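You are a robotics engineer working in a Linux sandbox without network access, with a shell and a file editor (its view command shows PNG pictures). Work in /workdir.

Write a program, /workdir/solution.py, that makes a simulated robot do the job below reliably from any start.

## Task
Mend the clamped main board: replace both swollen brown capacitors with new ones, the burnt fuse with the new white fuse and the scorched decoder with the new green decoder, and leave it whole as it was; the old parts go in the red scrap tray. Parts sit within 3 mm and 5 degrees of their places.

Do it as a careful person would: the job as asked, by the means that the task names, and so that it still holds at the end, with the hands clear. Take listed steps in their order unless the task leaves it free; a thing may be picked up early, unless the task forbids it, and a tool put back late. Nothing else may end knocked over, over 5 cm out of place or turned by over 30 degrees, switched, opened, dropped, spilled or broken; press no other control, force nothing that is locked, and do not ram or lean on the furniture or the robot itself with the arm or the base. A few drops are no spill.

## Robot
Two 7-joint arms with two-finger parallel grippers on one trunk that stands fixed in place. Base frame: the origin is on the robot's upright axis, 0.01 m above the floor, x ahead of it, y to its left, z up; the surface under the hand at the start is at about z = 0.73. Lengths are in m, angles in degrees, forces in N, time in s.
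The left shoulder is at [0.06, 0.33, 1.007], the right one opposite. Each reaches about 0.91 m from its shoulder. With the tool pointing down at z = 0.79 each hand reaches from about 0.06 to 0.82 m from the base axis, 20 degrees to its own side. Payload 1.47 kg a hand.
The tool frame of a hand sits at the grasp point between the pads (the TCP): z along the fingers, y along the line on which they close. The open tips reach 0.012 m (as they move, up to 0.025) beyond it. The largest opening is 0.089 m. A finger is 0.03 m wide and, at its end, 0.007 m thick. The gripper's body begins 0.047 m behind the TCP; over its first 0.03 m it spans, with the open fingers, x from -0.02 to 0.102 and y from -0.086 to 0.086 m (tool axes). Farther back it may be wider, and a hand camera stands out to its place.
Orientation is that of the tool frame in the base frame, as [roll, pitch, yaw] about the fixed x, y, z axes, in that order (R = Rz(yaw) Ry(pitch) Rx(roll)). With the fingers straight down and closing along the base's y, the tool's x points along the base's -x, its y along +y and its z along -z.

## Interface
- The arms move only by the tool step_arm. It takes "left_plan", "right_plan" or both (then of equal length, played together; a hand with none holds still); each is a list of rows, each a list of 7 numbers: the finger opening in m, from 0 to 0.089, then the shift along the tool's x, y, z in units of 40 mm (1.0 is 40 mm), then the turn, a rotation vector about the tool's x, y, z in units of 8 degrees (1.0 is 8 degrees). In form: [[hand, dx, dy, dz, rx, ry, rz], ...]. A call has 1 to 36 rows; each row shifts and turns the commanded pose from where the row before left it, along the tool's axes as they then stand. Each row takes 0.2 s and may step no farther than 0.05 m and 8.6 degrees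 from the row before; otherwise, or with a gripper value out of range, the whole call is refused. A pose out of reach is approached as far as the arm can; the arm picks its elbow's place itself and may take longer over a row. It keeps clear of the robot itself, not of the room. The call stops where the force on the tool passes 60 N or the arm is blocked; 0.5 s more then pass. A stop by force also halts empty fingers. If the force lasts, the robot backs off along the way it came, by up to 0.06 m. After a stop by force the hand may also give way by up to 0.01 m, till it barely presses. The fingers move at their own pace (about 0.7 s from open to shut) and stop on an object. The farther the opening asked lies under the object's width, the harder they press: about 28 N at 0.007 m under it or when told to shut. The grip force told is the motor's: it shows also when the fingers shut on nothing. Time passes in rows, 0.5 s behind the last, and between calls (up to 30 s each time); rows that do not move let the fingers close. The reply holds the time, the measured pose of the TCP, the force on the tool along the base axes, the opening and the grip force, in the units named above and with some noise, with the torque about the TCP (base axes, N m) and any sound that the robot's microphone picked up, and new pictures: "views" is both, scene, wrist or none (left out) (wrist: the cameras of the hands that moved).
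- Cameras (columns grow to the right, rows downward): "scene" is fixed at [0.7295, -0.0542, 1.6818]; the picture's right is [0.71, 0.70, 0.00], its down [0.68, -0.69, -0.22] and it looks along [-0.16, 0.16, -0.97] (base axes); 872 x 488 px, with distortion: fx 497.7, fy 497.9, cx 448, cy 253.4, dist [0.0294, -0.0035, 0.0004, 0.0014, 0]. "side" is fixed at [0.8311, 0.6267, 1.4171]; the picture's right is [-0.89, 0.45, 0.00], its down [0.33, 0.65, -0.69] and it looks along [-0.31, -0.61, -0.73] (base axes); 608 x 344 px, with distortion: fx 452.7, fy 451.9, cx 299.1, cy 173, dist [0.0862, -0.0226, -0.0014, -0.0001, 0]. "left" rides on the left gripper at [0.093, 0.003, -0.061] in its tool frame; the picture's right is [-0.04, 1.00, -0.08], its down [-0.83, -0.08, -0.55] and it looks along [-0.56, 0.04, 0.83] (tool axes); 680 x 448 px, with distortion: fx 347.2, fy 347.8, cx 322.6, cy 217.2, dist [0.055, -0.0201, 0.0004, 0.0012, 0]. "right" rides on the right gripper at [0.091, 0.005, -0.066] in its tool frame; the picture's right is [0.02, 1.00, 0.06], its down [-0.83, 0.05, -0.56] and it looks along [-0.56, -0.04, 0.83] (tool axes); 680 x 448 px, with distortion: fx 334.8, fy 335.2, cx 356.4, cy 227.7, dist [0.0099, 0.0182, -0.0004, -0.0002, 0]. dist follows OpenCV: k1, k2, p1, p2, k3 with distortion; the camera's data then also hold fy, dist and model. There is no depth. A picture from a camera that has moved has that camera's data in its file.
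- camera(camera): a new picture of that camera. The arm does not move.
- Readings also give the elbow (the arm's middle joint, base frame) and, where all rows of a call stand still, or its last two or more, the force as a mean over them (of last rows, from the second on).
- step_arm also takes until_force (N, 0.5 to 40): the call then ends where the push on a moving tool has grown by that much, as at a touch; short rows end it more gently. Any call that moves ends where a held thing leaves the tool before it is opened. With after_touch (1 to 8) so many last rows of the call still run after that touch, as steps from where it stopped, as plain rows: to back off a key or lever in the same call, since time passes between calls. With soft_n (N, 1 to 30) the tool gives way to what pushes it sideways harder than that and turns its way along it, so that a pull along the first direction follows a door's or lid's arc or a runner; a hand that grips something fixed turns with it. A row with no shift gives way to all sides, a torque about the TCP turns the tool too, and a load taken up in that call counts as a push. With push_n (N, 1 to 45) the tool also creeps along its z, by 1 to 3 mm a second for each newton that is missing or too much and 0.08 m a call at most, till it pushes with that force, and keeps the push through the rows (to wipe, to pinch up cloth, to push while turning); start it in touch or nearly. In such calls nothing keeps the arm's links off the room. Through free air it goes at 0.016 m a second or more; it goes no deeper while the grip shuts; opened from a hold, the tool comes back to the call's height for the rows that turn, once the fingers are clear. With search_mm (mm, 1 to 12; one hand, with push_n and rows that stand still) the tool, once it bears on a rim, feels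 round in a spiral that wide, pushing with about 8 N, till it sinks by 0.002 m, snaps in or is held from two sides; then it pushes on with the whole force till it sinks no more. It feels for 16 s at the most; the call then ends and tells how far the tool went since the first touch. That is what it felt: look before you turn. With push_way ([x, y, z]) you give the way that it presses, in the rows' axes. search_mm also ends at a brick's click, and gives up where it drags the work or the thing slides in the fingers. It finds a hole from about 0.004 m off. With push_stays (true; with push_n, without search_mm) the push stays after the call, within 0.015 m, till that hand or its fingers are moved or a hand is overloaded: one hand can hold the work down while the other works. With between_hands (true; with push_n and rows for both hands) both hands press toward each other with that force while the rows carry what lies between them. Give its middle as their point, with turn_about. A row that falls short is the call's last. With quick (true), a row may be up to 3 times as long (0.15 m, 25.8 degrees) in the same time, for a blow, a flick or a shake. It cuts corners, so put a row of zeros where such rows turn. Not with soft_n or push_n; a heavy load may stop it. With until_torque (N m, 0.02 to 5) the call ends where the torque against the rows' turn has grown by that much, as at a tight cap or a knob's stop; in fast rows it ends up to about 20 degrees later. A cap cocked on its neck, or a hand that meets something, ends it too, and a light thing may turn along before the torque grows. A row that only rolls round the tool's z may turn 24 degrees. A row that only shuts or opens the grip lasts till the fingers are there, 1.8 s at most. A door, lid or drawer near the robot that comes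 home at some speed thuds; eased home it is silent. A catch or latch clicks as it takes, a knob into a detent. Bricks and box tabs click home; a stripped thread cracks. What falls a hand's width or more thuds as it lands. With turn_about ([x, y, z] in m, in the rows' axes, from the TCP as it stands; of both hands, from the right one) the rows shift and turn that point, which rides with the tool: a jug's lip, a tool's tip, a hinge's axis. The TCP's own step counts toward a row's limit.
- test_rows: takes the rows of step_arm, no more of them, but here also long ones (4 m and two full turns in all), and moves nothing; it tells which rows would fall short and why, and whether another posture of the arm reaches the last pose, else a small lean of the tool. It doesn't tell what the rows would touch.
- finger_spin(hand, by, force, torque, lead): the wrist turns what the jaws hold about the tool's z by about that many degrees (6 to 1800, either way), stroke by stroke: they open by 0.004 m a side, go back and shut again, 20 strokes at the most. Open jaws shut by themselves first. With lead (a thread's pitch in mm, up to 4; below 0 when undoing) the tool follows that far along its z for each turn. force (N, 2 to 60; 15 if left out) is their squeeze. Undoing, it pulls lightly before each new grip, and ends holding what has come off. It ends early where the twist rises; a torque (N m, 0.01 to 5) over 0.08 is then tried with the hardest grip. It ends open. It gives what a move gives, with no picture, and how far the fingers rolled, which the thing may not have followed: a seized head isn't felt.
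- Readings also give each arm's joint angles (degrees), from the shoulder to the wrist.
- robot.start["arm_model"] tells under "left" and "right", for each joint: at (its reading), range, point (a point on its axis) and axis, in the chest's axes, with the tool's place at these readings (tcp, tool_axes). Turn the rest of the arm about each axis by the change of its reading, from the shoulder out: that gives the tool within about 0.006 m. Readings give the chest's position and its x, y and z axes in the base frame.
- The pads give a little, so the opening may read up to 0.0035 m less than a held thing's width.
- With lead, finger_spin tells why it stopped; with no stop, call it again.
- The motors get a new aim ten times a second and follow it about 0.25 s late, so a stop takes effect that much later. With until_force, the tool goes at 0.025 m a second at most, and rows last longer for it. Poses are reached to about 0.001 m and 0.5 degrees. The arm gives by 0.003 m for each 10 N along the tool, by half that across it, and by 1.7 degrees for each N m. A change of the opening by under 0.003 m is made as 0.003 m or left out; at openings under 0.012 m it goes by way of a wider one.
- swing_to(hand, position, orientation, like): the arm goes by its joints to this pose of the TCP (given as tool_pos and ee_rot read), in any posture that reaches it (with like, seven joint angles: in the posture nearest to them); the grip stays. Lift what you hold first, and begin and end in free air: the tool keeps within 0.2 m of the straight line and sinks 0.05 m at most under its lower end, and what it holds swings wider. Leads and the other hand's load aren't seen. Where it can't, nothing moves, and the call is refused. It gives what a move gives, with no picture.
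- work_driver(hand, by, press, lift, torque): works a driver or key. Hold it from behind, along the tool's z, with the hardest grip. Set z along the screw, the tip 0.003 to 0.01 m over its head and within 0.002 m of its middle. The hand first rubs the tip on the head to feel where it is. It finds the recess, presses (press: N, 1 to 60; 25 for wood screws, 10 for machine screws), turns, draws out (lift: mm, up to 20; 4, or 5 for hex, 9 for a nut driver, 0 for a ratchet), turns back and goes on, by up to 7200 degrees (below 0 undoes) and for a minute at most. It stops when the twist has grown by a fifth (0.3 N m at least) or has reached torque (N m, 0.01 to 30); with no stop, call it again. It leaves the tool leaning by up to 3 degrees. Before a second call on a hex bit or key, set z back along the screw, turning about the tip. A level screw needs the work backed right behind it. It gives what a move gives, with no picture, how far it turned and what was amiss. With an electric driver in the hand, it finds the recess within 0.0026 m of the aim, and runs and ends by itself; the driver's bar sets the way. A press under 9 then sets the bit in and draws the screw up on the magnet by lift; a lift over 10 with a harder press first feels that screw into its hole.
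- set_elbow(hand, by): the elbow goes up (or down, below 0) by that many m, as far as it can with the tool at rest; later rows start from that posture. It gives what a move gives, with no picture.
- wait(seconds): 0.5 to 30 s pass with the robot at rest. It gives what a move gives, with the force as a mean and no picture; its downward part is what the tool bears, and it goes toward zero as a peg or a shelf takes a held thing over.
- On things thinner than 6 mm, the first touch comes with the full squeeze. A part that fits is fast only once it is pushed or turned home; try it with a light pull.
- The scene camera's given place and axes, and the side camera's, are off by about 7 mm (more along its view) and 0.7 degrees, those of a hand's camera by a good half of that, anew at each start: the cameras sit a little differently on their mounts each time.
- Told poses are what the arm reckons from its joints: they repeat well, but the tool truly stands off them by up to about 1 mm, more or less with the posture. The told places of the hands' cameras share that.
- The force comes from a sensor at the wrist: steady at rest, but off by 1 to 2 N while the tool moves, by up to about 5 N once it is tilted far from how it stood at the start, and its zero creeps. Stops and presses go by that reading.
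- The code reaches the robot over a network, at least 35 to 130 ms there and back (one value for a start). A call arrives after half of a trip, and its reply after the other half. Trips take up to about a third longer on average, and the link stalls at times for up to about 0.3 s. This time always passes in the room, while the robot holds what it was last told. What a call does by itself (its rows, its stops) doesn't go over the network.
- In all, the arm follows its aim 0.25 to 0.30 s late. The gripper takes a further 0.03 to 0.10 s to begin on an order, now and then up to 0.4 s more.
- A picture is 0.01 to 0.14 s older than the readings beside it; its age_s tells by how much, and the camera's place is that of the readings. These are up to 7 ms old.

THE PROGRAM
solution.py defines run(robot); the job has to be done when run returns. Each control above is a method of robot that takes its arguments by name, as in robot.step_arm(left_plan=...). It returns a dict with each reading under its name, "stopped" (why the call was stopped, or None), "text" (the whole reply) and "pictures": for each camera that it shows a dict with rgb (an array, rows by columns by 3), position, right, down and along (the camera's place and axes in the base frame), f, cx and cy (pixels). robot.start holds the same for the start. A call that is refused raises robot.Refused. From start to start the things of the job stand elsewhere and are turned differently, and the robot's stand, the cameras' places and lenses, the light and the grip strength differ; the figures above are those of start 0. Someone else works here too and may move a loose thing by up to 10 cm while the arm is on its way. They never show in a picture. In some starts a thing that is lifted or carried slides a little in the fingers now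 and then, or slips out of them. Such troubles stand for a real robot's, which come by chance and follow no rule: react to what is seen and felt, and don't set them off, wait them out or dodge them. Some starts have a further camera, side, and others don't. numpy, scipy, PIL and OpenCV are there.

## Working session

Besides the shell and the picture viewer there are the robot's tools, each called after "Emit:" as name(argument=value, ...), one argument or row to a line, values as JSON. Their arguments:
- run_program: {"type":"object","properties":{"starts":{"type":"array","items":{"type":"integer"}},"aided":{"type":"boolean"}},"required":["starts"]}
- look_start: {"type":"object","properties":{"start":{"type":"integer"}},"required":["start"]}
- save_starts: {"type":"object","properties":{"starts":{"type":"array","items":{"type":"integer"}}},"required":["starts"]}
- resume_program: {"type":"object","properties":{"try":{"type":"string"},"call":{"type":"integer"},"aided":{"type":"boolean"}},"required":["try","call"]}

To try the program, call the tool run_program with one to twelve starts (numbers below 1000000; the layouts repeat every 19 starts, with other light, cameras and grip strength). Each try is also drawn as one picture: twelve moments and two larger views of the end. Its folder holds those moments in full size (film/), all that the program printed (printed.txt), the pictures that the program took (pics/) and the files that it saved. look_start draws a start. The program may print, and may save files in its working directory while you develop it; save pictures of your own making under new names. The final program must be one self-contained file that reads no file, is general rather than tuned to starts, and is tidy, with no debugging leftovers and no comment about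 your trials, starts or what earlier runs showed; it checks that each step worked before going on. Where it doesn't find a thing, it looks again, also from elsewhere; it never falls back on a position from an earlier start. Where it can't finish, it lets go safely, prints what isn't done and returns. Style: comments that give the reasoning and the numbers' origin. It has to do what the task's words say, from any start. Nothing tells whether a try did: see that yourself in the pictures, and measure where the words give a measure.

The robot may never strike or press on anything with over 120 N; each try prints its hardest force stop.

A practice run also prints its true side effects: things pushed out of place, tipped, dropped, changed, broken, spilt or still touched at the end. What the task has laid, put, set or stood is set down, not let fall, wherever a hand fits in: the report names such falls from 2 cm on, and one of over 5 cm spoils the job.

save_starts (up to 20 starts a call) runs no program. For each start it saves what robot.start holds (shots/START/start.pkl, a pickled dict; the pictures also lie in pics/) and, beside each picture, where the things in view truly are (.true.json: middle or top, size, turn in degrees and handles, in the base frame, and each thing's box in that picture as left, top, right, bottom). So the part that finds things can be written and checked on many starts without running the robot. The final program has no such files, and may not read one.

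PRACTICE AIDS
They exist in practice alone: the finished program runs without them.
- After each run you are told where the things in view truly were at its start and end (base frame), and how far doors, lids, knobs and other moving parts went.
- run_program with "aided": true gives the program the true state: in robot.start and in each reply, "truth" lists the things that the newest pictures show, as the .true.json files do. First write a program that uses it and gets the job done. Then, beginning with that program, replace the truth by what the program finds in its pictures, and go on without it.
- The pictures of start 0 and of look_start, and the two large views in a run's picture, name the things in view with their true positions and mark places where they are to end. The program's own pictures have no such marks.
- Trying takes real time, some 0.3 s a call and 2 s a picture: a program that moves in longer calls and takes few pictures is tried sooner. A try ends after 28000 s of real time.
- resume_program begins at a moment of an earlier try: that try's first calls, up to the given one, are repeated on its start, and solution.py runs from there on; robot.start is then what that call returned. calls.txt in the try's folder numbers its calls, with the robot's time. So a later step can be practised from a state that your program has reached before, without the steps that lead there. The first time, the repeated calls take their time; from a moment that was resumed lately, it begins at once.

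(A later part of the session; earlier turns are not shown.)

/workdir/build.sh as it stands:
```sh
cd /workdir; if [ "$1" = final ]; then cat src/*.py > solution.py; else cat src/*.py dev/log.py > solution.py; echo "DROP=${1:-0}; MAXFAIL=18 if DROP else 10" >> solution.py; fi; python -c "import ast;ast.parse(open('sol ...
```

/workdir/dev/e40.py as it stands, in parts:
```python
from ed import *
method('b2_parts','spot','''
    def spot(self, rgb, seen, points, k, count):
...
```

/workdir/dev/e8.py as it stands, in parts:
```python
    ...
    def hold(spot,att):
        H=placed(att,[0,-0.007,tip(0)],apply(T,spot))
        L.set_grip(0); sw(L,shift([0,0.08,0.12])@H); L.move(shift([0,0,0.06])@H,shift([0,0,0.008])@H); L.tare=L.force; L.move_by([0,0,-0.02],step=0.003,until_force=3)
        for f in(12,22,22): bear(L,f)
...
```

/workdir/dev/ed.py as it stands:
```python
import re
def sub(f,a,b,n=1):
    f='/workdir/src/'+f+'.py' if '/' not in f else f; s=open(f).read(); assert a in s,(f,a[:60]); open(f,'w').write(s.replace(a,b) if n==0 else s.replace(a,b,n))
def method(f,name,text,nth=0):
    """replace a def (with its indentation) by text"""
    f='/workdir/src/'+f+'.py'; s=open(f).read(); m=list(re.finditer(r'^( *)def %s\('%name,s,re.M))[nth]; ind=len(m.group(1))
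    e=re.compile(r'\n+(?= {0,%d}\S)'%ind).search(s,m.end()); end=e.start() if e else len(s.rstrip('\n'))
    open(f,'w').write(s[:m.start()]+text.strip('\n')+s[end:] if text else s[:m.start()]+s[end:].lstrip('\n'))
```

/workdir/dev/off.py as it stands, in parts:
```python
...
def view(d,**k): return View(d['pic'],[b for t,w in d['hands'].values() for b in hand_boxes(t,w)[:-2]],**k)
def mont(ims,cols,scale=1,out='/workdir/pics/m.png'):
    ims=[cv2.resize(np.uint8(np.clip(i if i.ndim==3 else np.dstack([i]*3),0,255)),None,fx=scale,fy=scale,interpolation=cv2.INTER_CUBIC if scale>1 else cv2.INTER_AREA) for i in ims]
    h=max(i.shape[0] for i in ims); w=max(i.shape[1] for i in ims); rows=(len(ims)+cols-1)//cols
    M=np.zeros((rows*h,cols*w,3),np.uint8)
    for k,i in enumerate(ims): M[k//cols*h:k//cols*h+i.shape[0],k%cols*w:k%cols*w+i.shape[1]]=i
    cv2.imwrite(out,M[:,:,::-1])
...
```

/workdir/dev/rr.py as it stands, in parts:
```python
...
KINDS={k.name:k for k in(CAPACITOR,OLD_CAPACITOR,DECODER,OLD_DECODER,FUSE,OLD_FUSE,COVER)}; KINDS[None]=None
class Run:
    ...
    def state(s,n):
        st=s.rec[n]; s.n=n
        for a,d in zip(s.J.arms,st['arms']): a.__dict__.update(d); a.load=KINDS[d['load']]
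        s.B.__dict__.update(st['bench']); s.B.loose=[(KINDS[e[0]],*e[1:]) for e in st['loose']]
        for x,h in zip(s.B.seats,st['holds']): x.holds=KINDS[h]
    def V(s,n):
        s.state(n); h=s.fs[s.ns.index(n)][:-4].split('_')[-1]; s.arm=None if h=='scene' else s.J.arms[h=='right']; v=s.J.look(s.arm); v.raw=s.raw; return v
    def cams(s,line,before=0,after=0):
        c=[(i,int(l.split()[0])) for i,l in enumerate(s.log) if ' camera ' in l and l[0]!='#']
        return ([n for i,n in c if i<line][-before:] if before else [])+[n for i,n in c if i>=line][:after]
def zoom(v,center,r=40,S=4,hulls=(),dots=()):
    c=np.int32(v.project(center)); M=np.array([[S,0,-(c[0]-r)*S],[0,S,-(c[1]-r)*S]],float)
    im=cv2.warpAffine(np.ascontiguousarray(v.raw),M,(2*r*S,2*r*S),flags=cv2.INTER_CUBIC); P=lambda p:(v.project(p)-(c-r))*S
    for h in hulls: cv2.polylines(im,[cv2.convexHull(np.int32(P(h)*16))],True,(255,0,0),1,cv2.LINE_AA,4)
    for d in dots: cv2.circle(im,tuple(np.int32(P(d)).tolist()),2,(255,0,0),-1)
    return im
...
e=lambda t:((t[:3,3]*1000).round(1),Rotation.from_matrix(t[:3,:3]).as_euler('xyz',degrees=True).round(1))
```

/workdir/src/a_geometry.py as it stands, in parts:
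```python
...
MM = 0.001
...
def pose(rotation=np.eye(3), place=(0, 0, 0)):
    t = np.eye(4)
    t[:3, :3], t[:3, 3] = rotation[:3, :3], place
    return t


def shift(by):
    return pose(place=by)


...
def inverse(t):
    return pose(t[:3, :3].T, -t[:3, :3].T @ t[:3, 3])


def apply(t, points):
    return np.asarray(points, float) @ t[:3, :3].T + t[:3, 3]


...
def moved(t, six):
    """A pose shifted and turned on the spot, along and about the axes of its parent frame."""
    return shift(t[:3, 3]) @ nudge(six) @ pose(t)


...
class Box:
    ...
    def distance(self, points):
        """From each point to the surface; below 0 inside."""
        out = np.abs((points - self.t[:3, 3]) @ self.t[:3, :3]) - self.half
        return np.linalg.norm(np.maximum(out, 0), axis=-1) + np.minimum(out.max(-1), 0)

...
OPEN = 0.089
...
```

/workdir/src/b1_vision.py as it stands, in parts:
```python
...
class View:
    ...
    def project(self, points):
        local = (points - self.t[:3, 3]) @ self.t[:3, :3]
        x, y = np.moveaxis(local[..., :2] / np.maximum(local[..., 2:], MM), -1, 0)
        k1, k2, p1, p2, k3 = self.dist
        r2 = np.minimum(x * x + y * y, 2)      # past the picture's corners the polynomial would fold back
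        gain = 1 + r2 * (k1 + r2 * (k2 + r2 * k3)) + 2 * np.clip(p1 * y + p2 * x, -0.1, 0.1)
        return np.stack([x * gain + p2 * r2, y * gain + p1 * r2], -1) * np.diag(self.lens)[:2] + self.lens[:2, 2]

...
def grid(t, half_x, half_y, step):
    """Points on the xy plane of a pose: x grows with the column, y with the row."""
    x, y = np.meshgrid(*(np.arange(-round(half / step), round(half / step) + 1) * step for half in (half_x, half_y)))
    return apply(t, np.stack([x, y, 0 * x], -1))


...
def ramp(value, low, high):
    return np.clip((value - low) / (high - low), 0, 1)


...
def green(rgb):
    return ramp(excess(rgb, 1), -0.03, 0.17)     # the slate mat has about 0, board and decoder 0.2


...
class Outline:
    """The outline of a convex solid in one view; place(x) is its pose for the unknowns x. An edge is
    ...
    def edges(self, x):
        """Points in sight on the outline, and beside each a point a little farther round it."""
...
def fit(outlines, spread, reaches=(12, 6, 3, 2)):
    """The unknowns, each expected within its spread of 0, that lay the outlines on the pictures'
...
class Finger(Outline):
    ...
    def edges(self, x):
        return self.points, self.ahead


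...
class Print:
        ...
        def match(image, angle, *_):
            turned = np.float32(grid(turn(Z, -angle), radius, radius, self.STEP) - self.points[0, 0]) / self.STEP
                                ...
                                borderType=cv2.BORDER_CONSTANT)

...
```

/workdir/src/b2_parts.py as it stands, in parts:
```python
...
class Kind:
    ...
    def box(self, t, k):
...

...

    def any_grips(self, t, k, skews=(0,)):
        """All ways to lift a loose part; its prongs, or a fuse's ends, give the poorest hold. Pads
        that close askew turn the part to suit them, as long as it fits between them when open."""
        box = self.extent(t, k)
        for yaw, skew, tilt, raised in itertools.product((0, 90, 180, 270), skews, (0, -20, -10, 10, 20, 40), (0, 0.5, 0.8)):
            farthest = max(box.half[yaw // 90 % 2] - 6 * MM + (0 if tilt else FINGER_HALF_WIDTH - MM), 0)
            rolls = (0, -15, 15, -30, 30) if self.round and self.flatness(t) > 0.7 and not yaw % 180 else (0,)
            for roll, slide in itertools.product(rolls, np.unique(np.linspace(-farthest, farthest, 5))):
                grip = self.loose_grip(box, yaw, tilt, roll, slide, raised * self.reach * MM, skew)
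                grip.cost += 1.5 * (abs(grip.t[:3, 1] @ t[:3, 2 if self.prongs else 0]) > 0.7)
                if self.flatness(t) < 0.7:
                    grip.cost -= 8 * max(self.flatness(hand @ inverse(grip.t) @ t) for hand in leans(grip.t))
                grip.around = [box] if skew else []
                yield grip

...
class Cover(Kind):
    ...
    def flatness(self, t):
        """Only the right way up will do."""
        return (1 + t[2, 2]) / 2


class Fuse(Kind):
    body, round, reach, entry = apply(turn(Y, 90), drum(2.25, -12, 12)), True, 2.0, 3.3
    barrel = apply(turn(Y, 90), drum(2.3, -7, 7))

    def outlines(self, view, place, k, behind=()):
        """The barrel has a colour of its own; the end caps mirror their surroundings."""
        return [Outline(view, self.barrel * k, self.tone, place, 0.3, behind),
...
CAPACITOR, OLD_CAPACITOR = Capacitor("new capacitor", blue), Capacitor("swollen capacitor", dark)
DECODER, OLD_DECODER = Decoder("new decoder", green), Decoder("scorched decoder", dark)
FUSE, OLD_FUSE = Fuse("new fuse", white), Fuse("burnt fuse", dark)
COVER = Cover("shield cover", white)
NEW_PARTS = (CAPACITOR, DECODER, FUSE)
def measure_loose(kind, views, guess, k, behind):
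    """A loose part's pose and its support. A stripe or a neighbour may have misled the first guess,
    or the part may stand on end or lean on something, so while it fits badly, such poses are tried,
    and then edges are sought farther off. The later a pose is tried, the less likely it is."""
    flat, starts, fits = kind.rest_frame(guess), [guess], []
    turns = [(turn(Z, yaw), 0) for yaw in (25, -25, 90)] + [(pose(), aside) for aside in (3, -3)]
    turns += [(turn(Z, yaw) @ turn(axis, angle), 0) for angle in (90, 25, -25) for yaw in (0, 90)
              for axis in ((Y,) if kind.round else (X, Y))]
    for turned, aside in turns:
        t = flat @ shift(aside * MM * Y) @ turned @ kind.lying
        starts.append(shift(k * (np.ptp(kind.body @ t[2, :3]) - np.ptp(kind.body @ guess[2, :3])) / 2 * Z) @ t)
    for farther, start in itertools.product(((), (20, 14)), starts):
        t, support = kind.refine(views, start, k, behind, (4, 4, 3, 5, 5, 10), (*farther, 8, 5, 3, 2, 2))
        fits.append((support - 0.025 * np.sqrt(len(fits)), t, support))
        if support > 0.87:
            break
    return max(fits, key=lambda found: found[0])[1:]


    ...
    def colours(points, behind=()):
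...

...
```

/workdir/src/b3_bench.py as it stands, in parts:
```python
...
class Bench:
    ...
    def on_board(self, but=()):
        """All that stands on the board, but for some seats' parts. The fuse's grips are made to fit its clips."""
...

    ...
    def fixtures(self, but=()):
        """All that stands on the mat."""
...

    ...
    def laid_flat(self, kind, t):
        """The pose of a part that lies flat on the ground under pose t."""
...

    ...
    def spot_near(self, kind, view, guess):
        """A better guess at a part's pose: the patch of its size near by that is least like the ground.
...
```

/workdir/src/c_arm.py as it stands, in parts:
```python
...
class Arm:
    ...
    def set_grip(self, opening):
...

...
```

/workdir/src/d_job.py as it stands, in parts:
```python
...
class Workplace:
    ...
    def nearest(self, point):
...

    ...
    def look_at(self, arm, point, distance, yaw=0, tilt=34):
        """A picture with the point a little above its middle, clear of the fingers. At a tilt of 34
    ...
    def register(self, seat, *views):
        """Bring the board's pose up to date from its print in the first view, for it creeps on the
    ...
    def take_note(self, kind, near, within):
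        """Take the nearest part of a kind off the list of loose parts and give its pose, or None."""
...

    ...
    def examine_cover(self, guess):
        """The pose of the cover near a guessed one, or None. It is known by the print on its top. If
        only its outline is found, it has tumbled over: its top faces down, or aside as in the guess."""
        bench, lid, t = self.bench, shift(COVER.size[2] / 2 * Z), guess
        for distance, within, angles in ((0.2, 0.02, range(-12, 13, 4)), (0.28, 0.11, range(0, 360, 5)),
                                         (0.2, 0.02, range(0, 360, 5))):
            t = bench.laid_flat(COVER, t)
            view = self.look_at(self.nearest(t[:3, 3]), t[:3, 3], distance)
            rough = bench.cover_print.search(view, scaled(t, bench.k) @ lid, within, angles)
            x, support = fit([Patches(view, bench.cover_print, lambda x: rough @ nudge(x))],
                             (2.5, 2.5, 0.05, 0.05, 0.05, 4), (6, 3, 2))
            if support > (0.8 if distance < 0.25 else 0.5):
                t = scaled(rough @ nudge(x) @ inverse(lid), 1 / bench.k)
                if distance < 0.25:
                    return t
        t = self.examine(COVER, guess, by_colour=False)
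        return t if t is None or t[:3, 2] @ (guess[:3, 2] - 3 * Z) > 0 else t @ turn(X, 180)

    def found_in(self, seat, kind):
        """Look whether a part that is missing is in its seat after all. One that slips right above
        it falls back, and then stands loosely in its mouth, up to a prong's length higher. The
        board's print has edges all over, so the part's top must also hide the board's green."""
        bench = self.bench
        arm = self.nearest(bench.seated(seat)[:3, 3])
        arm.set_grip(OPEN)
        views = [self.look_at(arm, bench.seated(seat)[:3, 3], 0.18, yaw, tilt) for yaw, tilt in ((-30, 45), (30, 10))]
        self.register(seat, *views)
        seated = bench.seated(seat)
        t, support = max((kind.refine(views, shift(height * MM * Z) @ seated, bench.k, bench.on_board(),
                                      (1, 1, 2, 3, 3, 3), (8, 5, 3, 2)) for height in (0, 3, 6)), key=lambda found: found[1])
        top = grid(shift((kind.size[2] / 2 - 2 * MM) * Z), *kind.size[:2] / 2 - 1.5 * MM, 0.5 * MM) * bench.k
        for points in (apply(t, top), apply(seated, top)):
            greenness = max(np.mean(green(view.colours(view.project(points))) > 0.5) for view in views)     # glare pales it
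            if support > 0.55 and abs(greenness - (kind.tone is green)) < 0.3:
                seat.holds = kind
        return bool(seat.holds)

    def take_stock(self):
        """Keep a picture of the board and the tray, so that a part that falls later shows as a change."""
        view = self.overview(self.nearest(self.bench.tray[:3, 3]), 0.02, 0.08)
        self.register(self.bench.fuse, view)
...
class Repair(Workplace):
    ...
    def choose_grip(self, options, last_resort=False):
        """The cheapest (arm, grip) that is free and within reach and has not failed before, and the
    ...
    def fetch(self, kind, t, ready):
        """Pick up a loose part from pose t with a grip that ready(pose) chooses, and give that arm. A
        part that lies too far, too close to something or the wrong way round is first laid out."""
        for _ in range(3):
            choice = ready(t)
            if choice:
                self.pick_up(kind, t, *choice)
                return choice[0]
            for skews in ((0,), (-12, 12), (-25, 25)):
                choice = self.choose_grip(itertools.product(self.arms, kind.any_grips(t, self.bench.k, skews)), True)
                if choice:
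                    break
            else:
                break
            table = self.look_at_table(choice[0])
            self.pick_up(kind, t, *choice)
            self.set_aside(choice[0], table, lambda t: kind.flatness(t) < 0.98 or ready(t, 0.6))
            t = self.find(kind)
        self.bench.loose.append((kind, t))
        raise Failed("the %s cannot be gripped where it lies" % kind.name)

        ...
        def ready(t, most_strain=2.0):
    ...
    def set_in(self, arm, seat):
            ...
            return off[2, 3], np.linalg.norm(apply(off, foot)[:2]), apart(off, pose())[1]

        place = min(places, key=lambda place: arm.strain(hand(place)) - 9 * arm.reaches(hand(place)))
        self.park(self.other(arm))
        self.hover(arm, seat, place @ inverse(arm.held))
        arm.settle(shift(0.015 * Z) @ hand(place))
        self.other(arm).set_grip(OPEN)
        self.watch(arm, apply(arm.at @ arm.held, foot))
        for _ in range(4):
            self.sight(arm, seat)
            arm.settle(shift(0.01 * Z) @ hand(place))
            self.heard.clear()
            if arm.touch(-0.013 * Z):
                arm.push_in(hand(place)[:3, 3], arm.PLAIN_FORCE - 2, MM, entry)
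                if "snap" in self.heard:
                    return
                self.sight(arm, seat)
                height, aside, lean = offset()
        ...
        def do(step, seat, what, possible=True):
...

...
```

```bash
cd /workdir/dev && cat > e42.py <<'EOF'
from ed import *
sub('b2_parts','''        """Only the right way up will do."""
        return (1 + t[2, 2]) / 2
''','''        """Only the right way up will do."""
        return (1 + t[2, 2]) / 2

    def refine(self, views, t, k, behind, spread, reaches=(5, 3, 2)):
        """Its upright sides mirror the ground, so only its uppermost face has clear edges."""
        face = self.body[np.argsort(self.body @ t[2, :3])[4:]] * k
        outlines = [Outline(view, face, self.tone, lambda x: moved(t, x), 1, behind) for view in views]
        x, support = fit(outlines, spread, reaches)
        return moved(t, x), support
''')
sub('d_job','''        for distance, within, angles in ((0.2, 0.02, range(-12, 13, 4)), (0.28, 0.11, range(0, 360, 5)),
                                         (0.2, 0.02, range(0, 360, 5))):''','''        for distance, within in ((0.2, 0.02), (0.28, 0.11), (0.2, 0.02)):''')
sub('d_job','@ lid, within, angles)','@ lid, within, range(0, 360, 4))')
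sub('d_job','''        for _ in range(3):
            choice = ready(t)''','''        for _ in range(4):
            choice = ready(t)''')
method('d_job','found_in','''
    def found_in(self, seat, kind):
        """Look whether a part that is missing is in its seat after all. One that slips right above it
        falls back, and then stands loosely in its mouth, up to a prong's length higher. The board's
        print has edges all over, so the part must also hide the green board, or if it is green
        itself, its white socket."""
        bench, is_green = self.bench, kind.tone is green
        arm = self.nearest(bench.seated(seat)[:3, 3])
        arm.set_grip(OPEN)
        views = [self.look_at(arm, bench.seated(seat)[:3, 3], 0.18, yaw, tilt) for yaw, tilt in ((-30, 45), (30, 10))]
        self.register(seat, *views)
        seated = bench.seated(seat)
        t, support = max((kind.refine(views, shift(height * MM * Z) @ seated, bench.k, bench.on_board(),
                                      (1, 1, 2, 3, 3, 3), (8, 5, 3, 2)) for height in (0, 3, 6)), key=lambda found: found[1])
        level = -kind.size[2] / 2 if is_green else kind.size[2] / 2 - 2 * MM
        patch = grid(shift(level * Z), *kind.size[:2] / 2 - 1.5 * MM, 0.5 * MM) * bench.k
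        for place in [seated] if is_green else [seated, t]:
            shares = [np.mean(green(view.colours(view.project(apply(place, patch)))) > 0.5) for view in views]
            if support > 0.55 and abs(max(shares) - is_green) < 0.3:        # glare may pale the green in one view
                seat.holds = kind
        return bool(seat.holds)
''')
EOF
python e42.py; grep -n "def block" -A4 ../src/*.py; cd ..; grep -n "found_in ->" runs/02[6-9]*/log.txt | wc -l; ls dev/t3*.py; grep -l found_in dev/t*.py; cat dev/t36.py
```

```text
../src/b1_vision.py:149:def block(lo, hi):
../src/b1_vision.py-150-    """The corners of a box given in mm."""
../src/b1_vision.py-151-    return Box(pose(), np.multiply(lo, MM), np.multiply(hi, MM)).corners()
../src/b1_vision.py-152-
../src/b1_vision.py-153-
94
dev/t3.py
dev/t30.py
dev/t31.py
dev/t32.py
dev/t33.py
dev/t34.py
dev/t35.py
dev/t36.py
dev/t37.py
dev/t38.py
dev/t39.py
dev/t32.py
dev/t33.py
dev/t35.py
from rr import *
import re,os
def cases(names):
  for name in names:
    r=Run(name); kind=None; seen=set(); cur=None; held={}
    for i,l in enumerate(r.log):
        m=re.match(r'# >> (remove|fit_new|uncover) \(seat:(\w+)',l)
        if m: cur={'capacitor':(OLD_CAPACITOR,CAPACITOR),'fuse':(OLD_FUSE,FUSE),'decoder':(OLD_DECODER,DECODER),'cover':(COVER,COVER)}[m[2]][m[1]=='fit_new']
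        if l.startswith('# examine ->'):
            j=i-1; c=0; col=False
            while c<2:
                if ' camera ' in r.log[j] and r.log[j][0]!='#': c+=1
                if 'spot_loose' in r.log[j]: col=True
                j-=1
            if col: continue
            ns=r.cams(i,2); vs=[r.V(n) for n in ns]; v=vs[0]; B=r.B
            d=v.t[:3,:3]@[0,-.15,1]
            cands=[v.t[:3,3]+d*s for s in (.2,.24)]
            p=min(cands,key=lambda p:abs(p[2]-B.onto_ground(p)[2]-cur.footprint[2]*B.k/2))
            key=(cur.name,*np.round(p[:2]/.012))
            if key in seen: continue
            seen.add(key); yield name,r,ns,vs,cur,p
if __name__=='__main__':
  ims=[]; RAD=int(os.environ.get("RAD",80))
  for name,r,ns,vs,kind,p in cases(sys.argv[1:]):
    if os.environ.get('K') and os.environ['K'] not in kind.name: continue
    B=r.B; g=B.spot_tumbled(vs[0],shift(p)) if kind is COVER else B.spot_near(kind,vs[0],shift(p)@kind.lying)
    t,sup=measure_loose(kind,vs,g,B.k,B.fixtures())
    core=Box(t,-.35*B.k*kind.size,.35*B.k*kind.size).surface(.002)
    fo=[B.foreign(kind,v,core)[v.sees(core,B.fixtures())].mean() for v in vs]
    print(len(ims)//2,name,ns,kind.name,(p*1000).round(),(g[:3,3]*1000).round(),(t[:3,3]*1000).round(),'%.2f'%sup,np.round(fo,2))
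    im=zoom(vs[0],g[:3,3],RAD,1,[apply(t,kind.body*B.k)],[g[:3,3]]); cv2.putText(im,str(len(ims)//2),(2,14),0,.5,(255,255,0)); ims.append(im)
    ims.append(zoom(vs[1],g[:3,3],RAD,1,[apply(t,kind.body*B.k)]))
  mont(ims,8 if RAD<90 else 6)
```

```bash
cd /workdir/dev && K=cover RAD=120 timeout 550 python t36.py 029_start111 029_start112 029_start113 029_start114 2>&1 | cut -c1-150; python - <<'EOF'
import cv2
im=cv2.imread('/workdir/pics/m.png'); print(im.shape); s=1300/max(im.shape); cv2.imwrite('/workdir/pics/m.png',cv2.resize(im,None,fx=s,fy=s,interpolation=cv2.INTER_AREA))
EOF
```

```text
0 029_start111 [725, 727] shield cover [ 400. -160.  769.] [ 342. -206.  765.] [ 344. -207.  764.] 1.00 [1. 1.]
1 029_start111 [759, 761] shield cover [399.  48. 764.] [381.  28. 765.] [380.  28. 764.] 1.00 [1. 1.]
2 029_start111 [792, 794] shield cover [387. -57. 769.] [395. -67. 777.] [395. -66. 777.] 0.75 [1. 1.]
3 029_start111 [814, 816] shield cover [412. -49. 769.] [395. -66. 777.] [394. -66. 776.] 0.91 [1. 1.]
4 029_start111 [824, 826] shield cover [ 443. -160.  769.] [396. -67. 777.] [396. -67. 777.] 0.94 [1. 1.]
5 029_start111 [878, 881] shield cover [402.  32. 763.] [396.  31. 765.] [399.  31. 763.] 1.00 [1. 1.]
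6 029_start111 [914, 916] shield cover [390. -52. 769.] [395. -64. 777.] [395. -63. 778.] 1.00 [1. 1.]
7 029_start111 [981, 984] shield cover [405.  48. 764.] [398.  50. 765.] [401.  50. 763.] 1.00 [1. 1.]
8 029_start111 [1018, 1020] shield cover [387. -52. 769.] [395. -62. 777.] [393. -61. 777.] 0.86 [1. 1.]
9 029_start111 [1111, 1113] shield cover [387. -69. 769.] [394. -78. 777.] [394. -77. 777.] 0.95 [1. 1.]
10 029_start111 [1133, 1135] shield cover [ 435. -161.  769.] [394. -78. 777.] [394. -79. 777.] 1.00 [1. 1.]
11 029_start111 [1183, 1185] shield cover [412. -54. 769.] [394. -78. 777.] [393. -78. 777.] 1.00 [1. 1.]
12 029_start112 [1080, 1082] shield cover [ 441. -221.  758.] [ 447. -203.  762.] [ 447. -203.  759.] 0.92 [1. 1.]
13 029_start112 [1113, 1115] shield cover [436. -47. 758.] [441. -64. 774.] [439. -66. 772.] 0.66 [1. 1.]
14 029_start112 [1125, 1127] shield cover [468. -71. 758.] [441. -65. 774.] [439. -67. 771.] 0.95 [1. 1.]
15 029_start112 [1135, 1137] shield cover [ 442. -104.  758.] [441. -65. 774.] [442. -66. 773.] 1.00 [1. 1.]
16 029_start112 [1157, 1159] shield cover [468. -47. 758.] [441. -65. 774.] [437. -65. 770.] 0.85 [1. 1.]
17 029_start112 [1167, 1169] shield cover [444. -94. 759.] [441. -65. 774.] [442. -67. 774.] 0.95 [1. 1.]
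18 029_start113 [909, 911] shield cover [ 482. -173.  748.] [ 543. -228.  754.] [ 543. -227.  755.] 0.01 [1. 1.]
19 029_start113 [919, 921] shield cover [ 654. -107.  758.] [ 631. -129.  773.] [ 634. -136.  777.] 1.00 [1. 1.]
20 029_start113 [950, 952] shield cover [ 634. -124.  757.] [ 619. -108.  761.] [ 619. -108.  762.] 1.00 [1. 1.]
21 029_start113 [982, 984] shield cover [478. -43. 748.] [481. -63. 765.] [482. -64. 764.] 1.00 [1. 1.]
22 029_start114 [989, 991] shield cover [462. 125. 739.] [591. 223. 750.] [590. 225. 749.] 0.06 [1. 1.]
23 029_start114 [999, 1001] shield cover [633. 101. 771.] [645. 112. 790.] [643. 118. 787.] 0.70 [0.95 0.7 ]
24 029_start114 [1032, 1034] shield cover [471.  50. 739.] [470.  37. 758.] [470.  37. 758.] 0.89 [1. 1.]
(2160, 1440, 3)
```

View /workdir/pics/m.png

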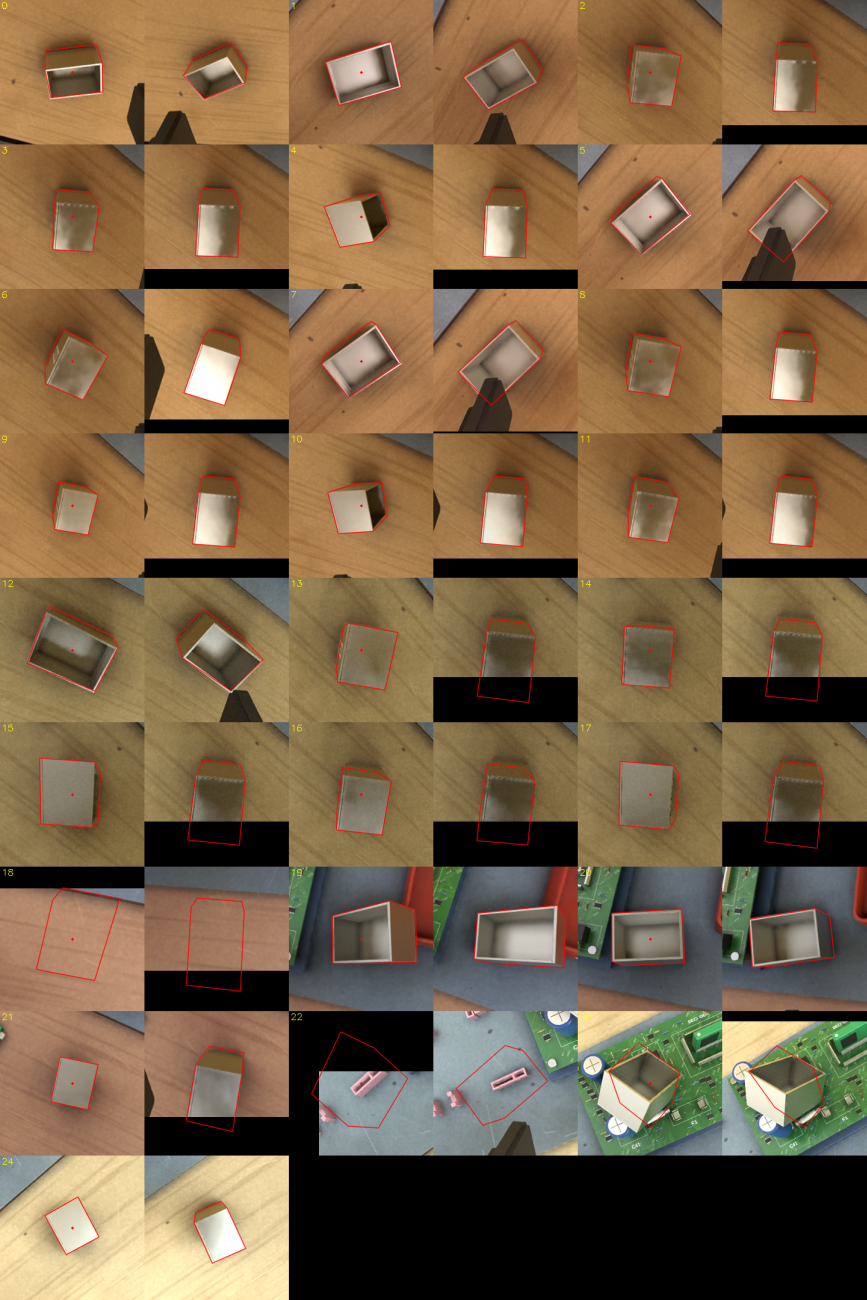

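```bash
cd /workdir/dev && python - <<'EOF'
from ed import *
sub('b2_parts','''        """Its upright sides mirror the ground, so only its uppermost face has clear edges."""''','''        """Its upright sides may mirror the ground, so that only its uppermost face has clear edges."""''')
sub('b2_parts','''        outlines = [Outline(view, face, self.tone, lambda x: moved(t, x), 1, behind) for view in views]
        x, support = fit(outlines, spread, reaches)
        return moved(t, x), support''','''        outlines = [Outline(view, face, self.tone, lambda x: moved(t, x), 1, behind) for view in views]
        x, support = fit(outlines, spread, reaches)
        whole = super().refine(views, t, k, behind, spread, reaches)
        return whole if whole[1] > support - 0.1 else (moved(t, x), support)''')
EOF
cat t35.py
```

```text
from rr import *
for s in ('106','105','108','109'):
    r=Run('027_start'+s); last=None
    for line in [i+1 for i,l in enumerate(r.log) if 'found_in ->' in l]:
        ns=r.cams(line,2)
        vs=[r.V(n) for n in ns]; B=r.B; o=[]
        r.J.register(B.fuse,*vs)
        for seat in B.seats:
            kind=seat.old; h=seat.holds; seat.holds=None; seated=B.seated(seat)
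            t,sup=max((kind.refine(vs, shift(height * MM * Z) @ B.seated(seat), B.k, B.on_board(),(1, 1, 2, 3, 3, 3), (8, 5, 3, 2)) for height in (0,3,6)),key=lambda f:f[1])
            seat.holds=h
            middle = [*seated[:2, 3], t[2, 3] + (kind.size[2] / 2 - 2 * MM) * B.k]
            top = grid(pose(seated, middle), *(kind.size[:2] / 2 - 1.5 * MM) * B.k, 0.5 * MM)
            o.append('%s%s %.2f %.2f'%(kind.name.split()[-1][:3],'+' if h else '-',sup,max((green(v.colours(v.project(top)))>.5).mean() for v in vs)))
        print(s,ns,' | '.join(o))
```

```bash
cd /workdir/dev && cat > t42.py <<'EOF'
from rr import *
import re
ims=[]
for name in sys.argv[1:]:
    r=Run(name); cur=None; prev=None
    for i,l in enumerate(r.log):
        m=re.match(r'# >> (remove|fit_new|uncover) \(seat:(\w+)',l)
        if m: cur=m[2]; kind={'capacitor':(OLD_CAPACITOR,CAPACITOR),'fuse':(OLD_FUSE,FUSE),'decoder':(OLD_DECODER,DECODER),'cover':(COVER,COVER)}[m[2]][m[1]=='fit_new']
        if 'found_in ->' in l and kind in(DECODER,COVER) and prev!=(kind,l.split()[3]):
            prev=(kind,l.split()[3])
            ns=r.cams(i,2); vs=[r.V(n) for n in ns]; J=r.J; B=r.B; seat=B.decoder if kind is DECODER else B.cover
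            it=iter(vs); J.look_at=lambda *a:next(it)
            for a in J.arms: a.set_grip=lambda *a:None
            seat.holds=None
            print(len(ims),name,ns,kind.name,l.split()[3],J.found_in(seat,kind))
            if kind is COVER and B.decoder.holds is DECODER:
                it=iter(vs); B.decoder.holds=None; print('   decoder there:',J.found_in(B.decoder,DECODER))
            ims.append(zoom(vs[1],B.seated(seat)[:3,3],80,1))
mont(ims,8)
EOF
python t42.py 027_start105 027_start106 027_start108 027_start109 028_start105 028_start108 028_start109 028_start110 029_start111 029_start112 029_start113 029_start114
```

```text
0 027_start105 [740, 743] shield cover True True
1 027_start106 [753, 755] shield cover True True
2 028_start105 [757, 760] shield cover True True
3 028_start108 [663, 666] shield cover True True
4 028_start109 [750, 753] shield cover True True
5 028_start110 [700, 703] shield cover True True
6 029_start111 [712, 715] shield cover False False
   decoder there: True
7 029_start112 [1065, 1068] shield cover False False
8 029_start113 [760, 763] new decoder True False
9 029_start113 [896, 899] shield cover False False
10 029_start114 [974, 977] shield cover False False
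   decoder there: True
```

View /workdir/pics/m.png

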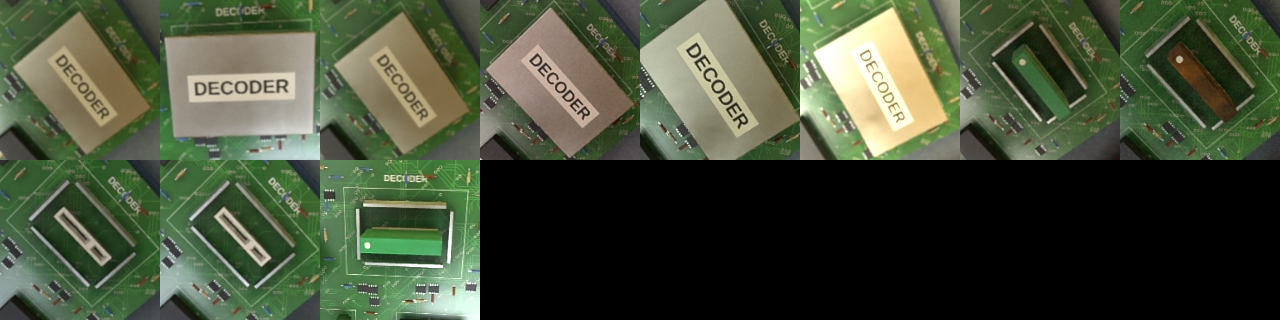

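```bash
cd /workdir && grep -n "cannot be gripped" -B1 runs/029*/log.txt | grep "examine" | cut -c1-140 | awk '{k=$1; sub(/-[0-9]+-#/,"",k); p=k int(substr($4,4)/10); if(!(p in s)) print; s[p]=1}'; cd dev; cat > t43.py <<'EOF'
from rr import *
import re
CASES=[('029_start111',134,OLD_CAPACITOR),('029_start112',1283,OLD_DECODER),('029_start114',691,FUSE)]
def get(name,n,kind):
    r=Run(name); v=r.V(n); i=[i for i,l in enumerate(r.log) if l.startswith('%d camera'%n)][0]
    l=next(l for l in r.log[i:] if l.startswith('# examine ->')); a=np.array(re.findall(r'-?\d+\.?\d*',l),float)
    t=pose(Rotation.from_euler('xyz',a[3:6],degrees=True).as_matrix(),a[:3]*MM)
    r.J.take_note(kind,t[:3,3],.15 if kind not in NEW_PARTS else .012)
    return r,v,t
if __name__=='__main__':
  ims=[]
  for c in CASES:
    r,v,t=get(*c); kind=c[2]; print(e(t),e(inverse(r.B.board)@t))
    ims.append(zoom(v,t[:3,3],100,2,[apply(t,kind.body*r.B.k)]))
  mont(ims,3)
EOF
python t43.py
```

```text
runs/029_start111/log.txt-1962-# examine_cover -> T([398.0 49.9 764.8] [-180.0 -0.0 80.0]) 5.1s
runs/029_start113/log.txt-1172-# examine -> T([563.5 206.7 742.3] [-0.0 -2.0 60.0]) 1.7s
runs/029_start114/log.txt-1035-# examine -> T([621.0 118.8 764.2] [-0.0 -0.0 100.0]) 0.8s
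(array([ 625.1, -219.3,  766.2]), array([-90.,  10., -88.])) (array([121.3,  64.9, -14.4]), array([-90. ,  10. ,   6.7]))
(array([ 660.3, -266. ,  761.5]), array([-113.,    6.,  -96.])) (array([101.7,  49.6, -15.8]), array([-113. ,    6. ,   -2.9]))
(array([621. , 118.8, 764.2]), array([  0.,   0., 100.])) (array([-33.7, -29.6,   2.8]), array([   0.,    0., -176.]))
```

View /workdir/pics/m.png

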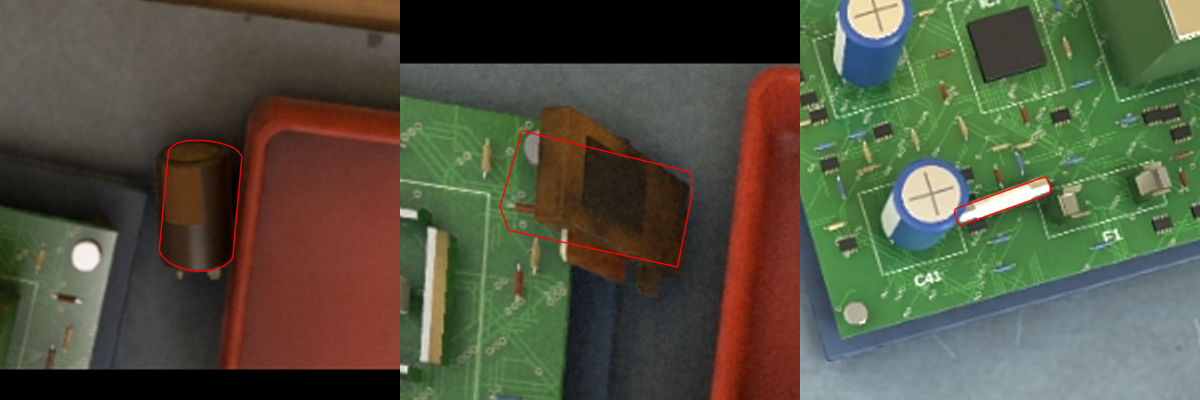

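```bash
cd /workdir/dev && python - <<'EOF'
from ed import *
sub('b2_parts','def any_grips(self, t, k, skews=(0,)):','def any_grips(self, t, k, skews=(0,), places=5):')
sub('b2_parts','np.linspace(-farthest, farthest, 5)','np.linspace(-farthest, farthest, places)')
sub('b2_parts','''        """All ways to lift a loose part; its prongs, or a fuse's ends, give the poorest hold. Pads
        that close askew turn the part to suit them, as long as it fits between them when open."""''','''        """All ways to lift a loose part, at so many places along it; its prongs, or a fuse's ends, give the
        poorest hold. Pads that close askew turn the part to suit them, if it fits between them when open."""''')
sub('d_job','''            for skews in ((0,), (-12, 12), (-25, 25)):
                choice = self.choose_grip(itertools.product(self.arms, kind.any_grips(t, self.bench.k, skews)), True)
''','''            for places, skews in itertools.product((5, 17), ((0,), (-12, 12), (-25, 25))):
                grips = kind.any_grips(t, self.bench.k, skews, places)
                choice = self.choose_grip(itertools.product(self.arms, grips), last_resort=True)
''')
EOF
cat > t44.py <<'EOF'
from t43 import *
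for c in CASES:
    r,v,t=get(*c); kind=c[2]; J=r.J
    for places, skews in itertools.product((5, 17), ((0,), (-12, 12), (-25, 25))):
        t0=time.time(); ch=J.choose_grip(itertools.product(J.arms,kind.any_grips(t,r.B.k,skews,places)),True)
        print(c[0],places,skews,ch and (ch[0].name,e(ch[1].t),ch[1].width,ch[1].cost,ch[2]),'%.1fs'%(time.time()-t0))
        if ch: break
EOF
python t44.py
```

```text
029_start111 5 (0,) None 1.9s
029_start111 5 (-12, 12) None 3.7s
029_start111 5 (-25, 25) None 3.2s
029_start111 17 (0,) ('right', (array([ 621.5, -212.3,  788.6]), array([180.,   0.,  92.])), np.float64(0.03672591233216109), np.float64(2.693621489744845), 0.005) 4.6s
029_start112 5 (0,) None 0.5s
029_start112 5 (-12, 12) None 0.8s
029_start112 5 (-25, 25) None 0.7s
029_start112 17 (0,) None 1.5s
029_start112 17 (-12, 12) None 2.5s
029_start112 17 (-25, 25) None 2.4s
029_start114 5 (0,) None 1.2s
029_start114 5 (-12, 12) None 2.8s
029_start114 5 (-25, 25) None 2.5s
029_start114 17 (0,) None 4.2s
029_start114 17 (-12, 12) None 9.4s
029_start114 17 (-25, 25) None 8.4s
```

```bash
cd /workdir/dev && python - <<'EOF'
from ed import *
sub('b2_parts','for angle in (90, 25, -25) for yaw in (0, 90)','for angle in (90, 25, -25, 55, -55) for yaw in (0, 90)')
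EOF
cat > t45.py <<'EOF'
from t43 import *
r,v,t0=get(*CASES[1]); vs=[r.V(1281),r.V(1283)]; B=r.B; kind=OLD_DECODER; J=r.J
J.take_note(kind,t0[:3,3],.15)
g=B.spot_near(kind,vs[0],B.laid_flat(kind,t0)); print(e(g))
t,s=measure_loose(kind,vs,g,B.k,B.fixtures()); print(e(t),s)
mont([zoom(v,t[:3,3],100,2,[apply(t,kind.body*B.k)]) for v in vs],2)
for places, skews in itertools.product((5, 17), ((0,), (-12, 12), (-25, 25))):
    ch=J.choose_grip(itertools.product(J.arms,kind.any_grips(t,r.B.k,skews,places)),True)
    print(places,skews,ch and (ch[0].name,e(ch[1].t),ch[1].width,ch[1].cost,ch[2]))
    if ch: break
EOF
python t45.py
```

```text
(array([ 636.3, -287.6,  756.2]), array([90.,  0., 20.]))
(array([ 634.7, -292.7,  762.3]), array([179.5,   1.9,  28.1])) 0.5319817274964049
5 (0,) None
5 (-12, 12) None
5 (-25, 25) None
17 (0,) None
17 (-12, 12) None
17 (-25, 25) None
```

View /workdir/pics/m.png

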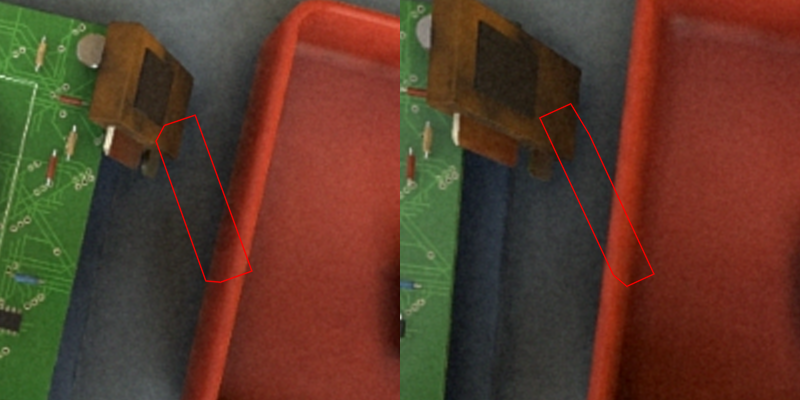

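```bash
cd /workdir/dev && sed -i 's/^g=B.spot_near.*/g=B.laid_flat(kind,t0)/' t45.py && python t45.py
```

```text
(array([ 660.9, -265. ,  755.6]), array([ 89.1,   0.3, -76. ])) 0.7855549378401507
5 (0,) None
5 (-12, 12) None
5 (-25, 25) None
17 (0,) None
17 (-12, 12) None
17 (-25, 25) None
```

View /workdir/pics/m.png

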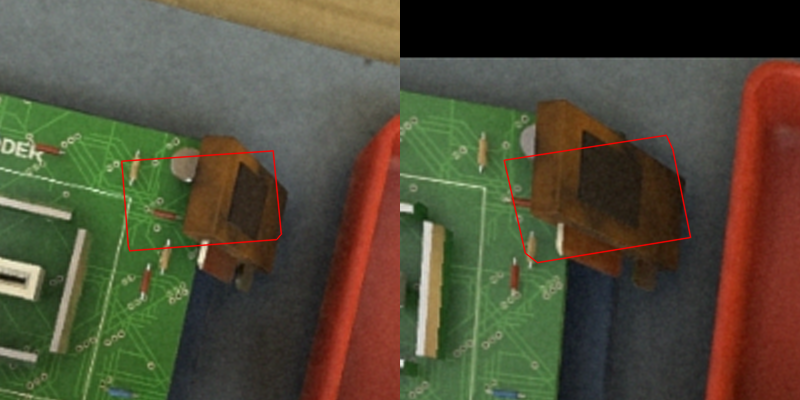

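```bash
cd /workdir/dev && python - <<'EOF'
from ed import *
sub('b2_parts','''        fits.append((support - 0.025''','''        depth = -min(box.distance(apply(t, 0.8 * k * kind.body)).min() for box in behind)
        support -= 0.5 * ramp(depth, MM, 4 * MM)        # it cannot reach into what stands there
        fits.append((support - 0.025''')
EOF
python t45.py
```

```text
(array([ 657.7, -271.7,  773.5]), array([ 84.3,  54.9, -99.3])) 0.7688693753975575
5 (0,) ('right', (array([ 662.9, -267. ,  799. ]), array([175.4, -44.9, -91.4])), np.float64(0.028558628692670417), np.float64(-3.906820922160909), 0.014)
```

View /workdir/pics/m.png

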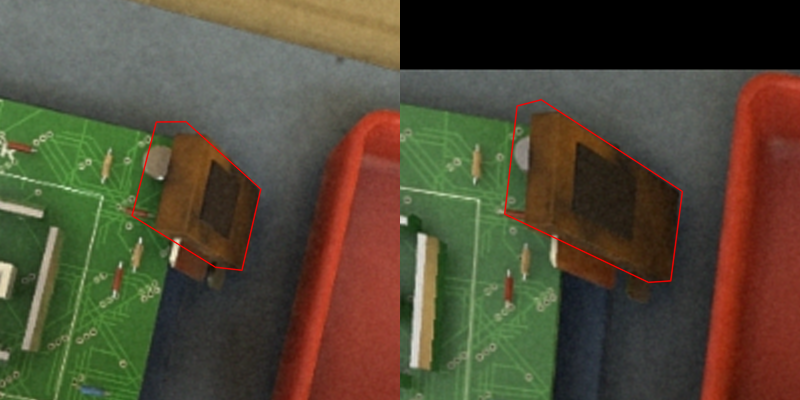

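```bash
cd /workdir/dev && cat > t46.py <<'EOF'
from rr import *
import re,os
for d in sorted(glob.glob('/workdir/runs/02*')):
    name=d.split('/')[-1]
    try: r=Run(name)
    except Exception as ex: print(name,'x'); continue
    o=[]
    for i,l in enumerate(r.log):
        m=re.match(r'# >> pick_up \((\w+ \w+) T\((.*?)\)',l)
        if m:
            kind=KINDS[m[1]]; a=np.array(re.findall(r'-?\d+\.?\d*',m[2]),float)
            t=pose(Rotation.from_euler('xyz',a[3:6],degrees=True).as_matrix(),a[:3]*MM)
            try: r.state(r.cams(i,1)[0])
            except Exception: continue
            depth=-min(b.distance(apply(t,.8*r.B.k*kind.body)).min() for b in r.B.fixtures())
            if depth>-1e-3: o.append('%s:%d %.1f'%(kind.name,i,depth*1000))
    if o: print(name,o)
EOF
python t46.py
```

```text
021_start1 ['shield cover:997 0.9', 'shield cover:1068 1.7', 'shield cover:1142 0.7', 'shield cover:1214 3.9', 'shield cover:1382 4.3', 'shield cover:1453 0.9', 'shield cover:1523 5.5', 'shield cover:1595 3.0']
021_start2 ['swollen capacitor:130 7.3', 'shield cover:866 -0.2']
021_start3 ['swollen capacitor:190 0.6', 'new fuse:1043 4.6', 'new fuse:1106 -0.6', 'shield cover:1279 3.4', 'shield cover:1417 3.2', 'shield cover:1555 2.8']
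022_start3 x
023_start3 x
026_start107 ['new fuse:647 1.9']
028_start105 ['new fuse:1040 -0.6']
028_start109 ['swollen capacitor:374 3.3', 'swollen capacitor:418 3.3']
029_start113 ['swollen capacitor:186 0.3']
```

```bash
cd /workdir/dev && python - <<'EOF'
from ed import *
sub('b2_parts','ramp(depth, MM, 4 * MM)        # it cannot reach into what stands there','ramp(depth, 2.5 * MM, 5.5 * MM)        # it cannot reach into what stands there')
EOF
python t45.py; cd ..; sh build.sh
```

```text
(array([ 659.5, -268. ,  772. ]), array([151.9,  79.4, -32.6])) 0.7750759586993801
5 (0,) ('right', (array([ 658.2, -276.3,  797. ]), array([170.4,  14.8,  83.4])), np.float64(0.028558628692670413), np.float64(-5.393084025525194), 0.005)
```

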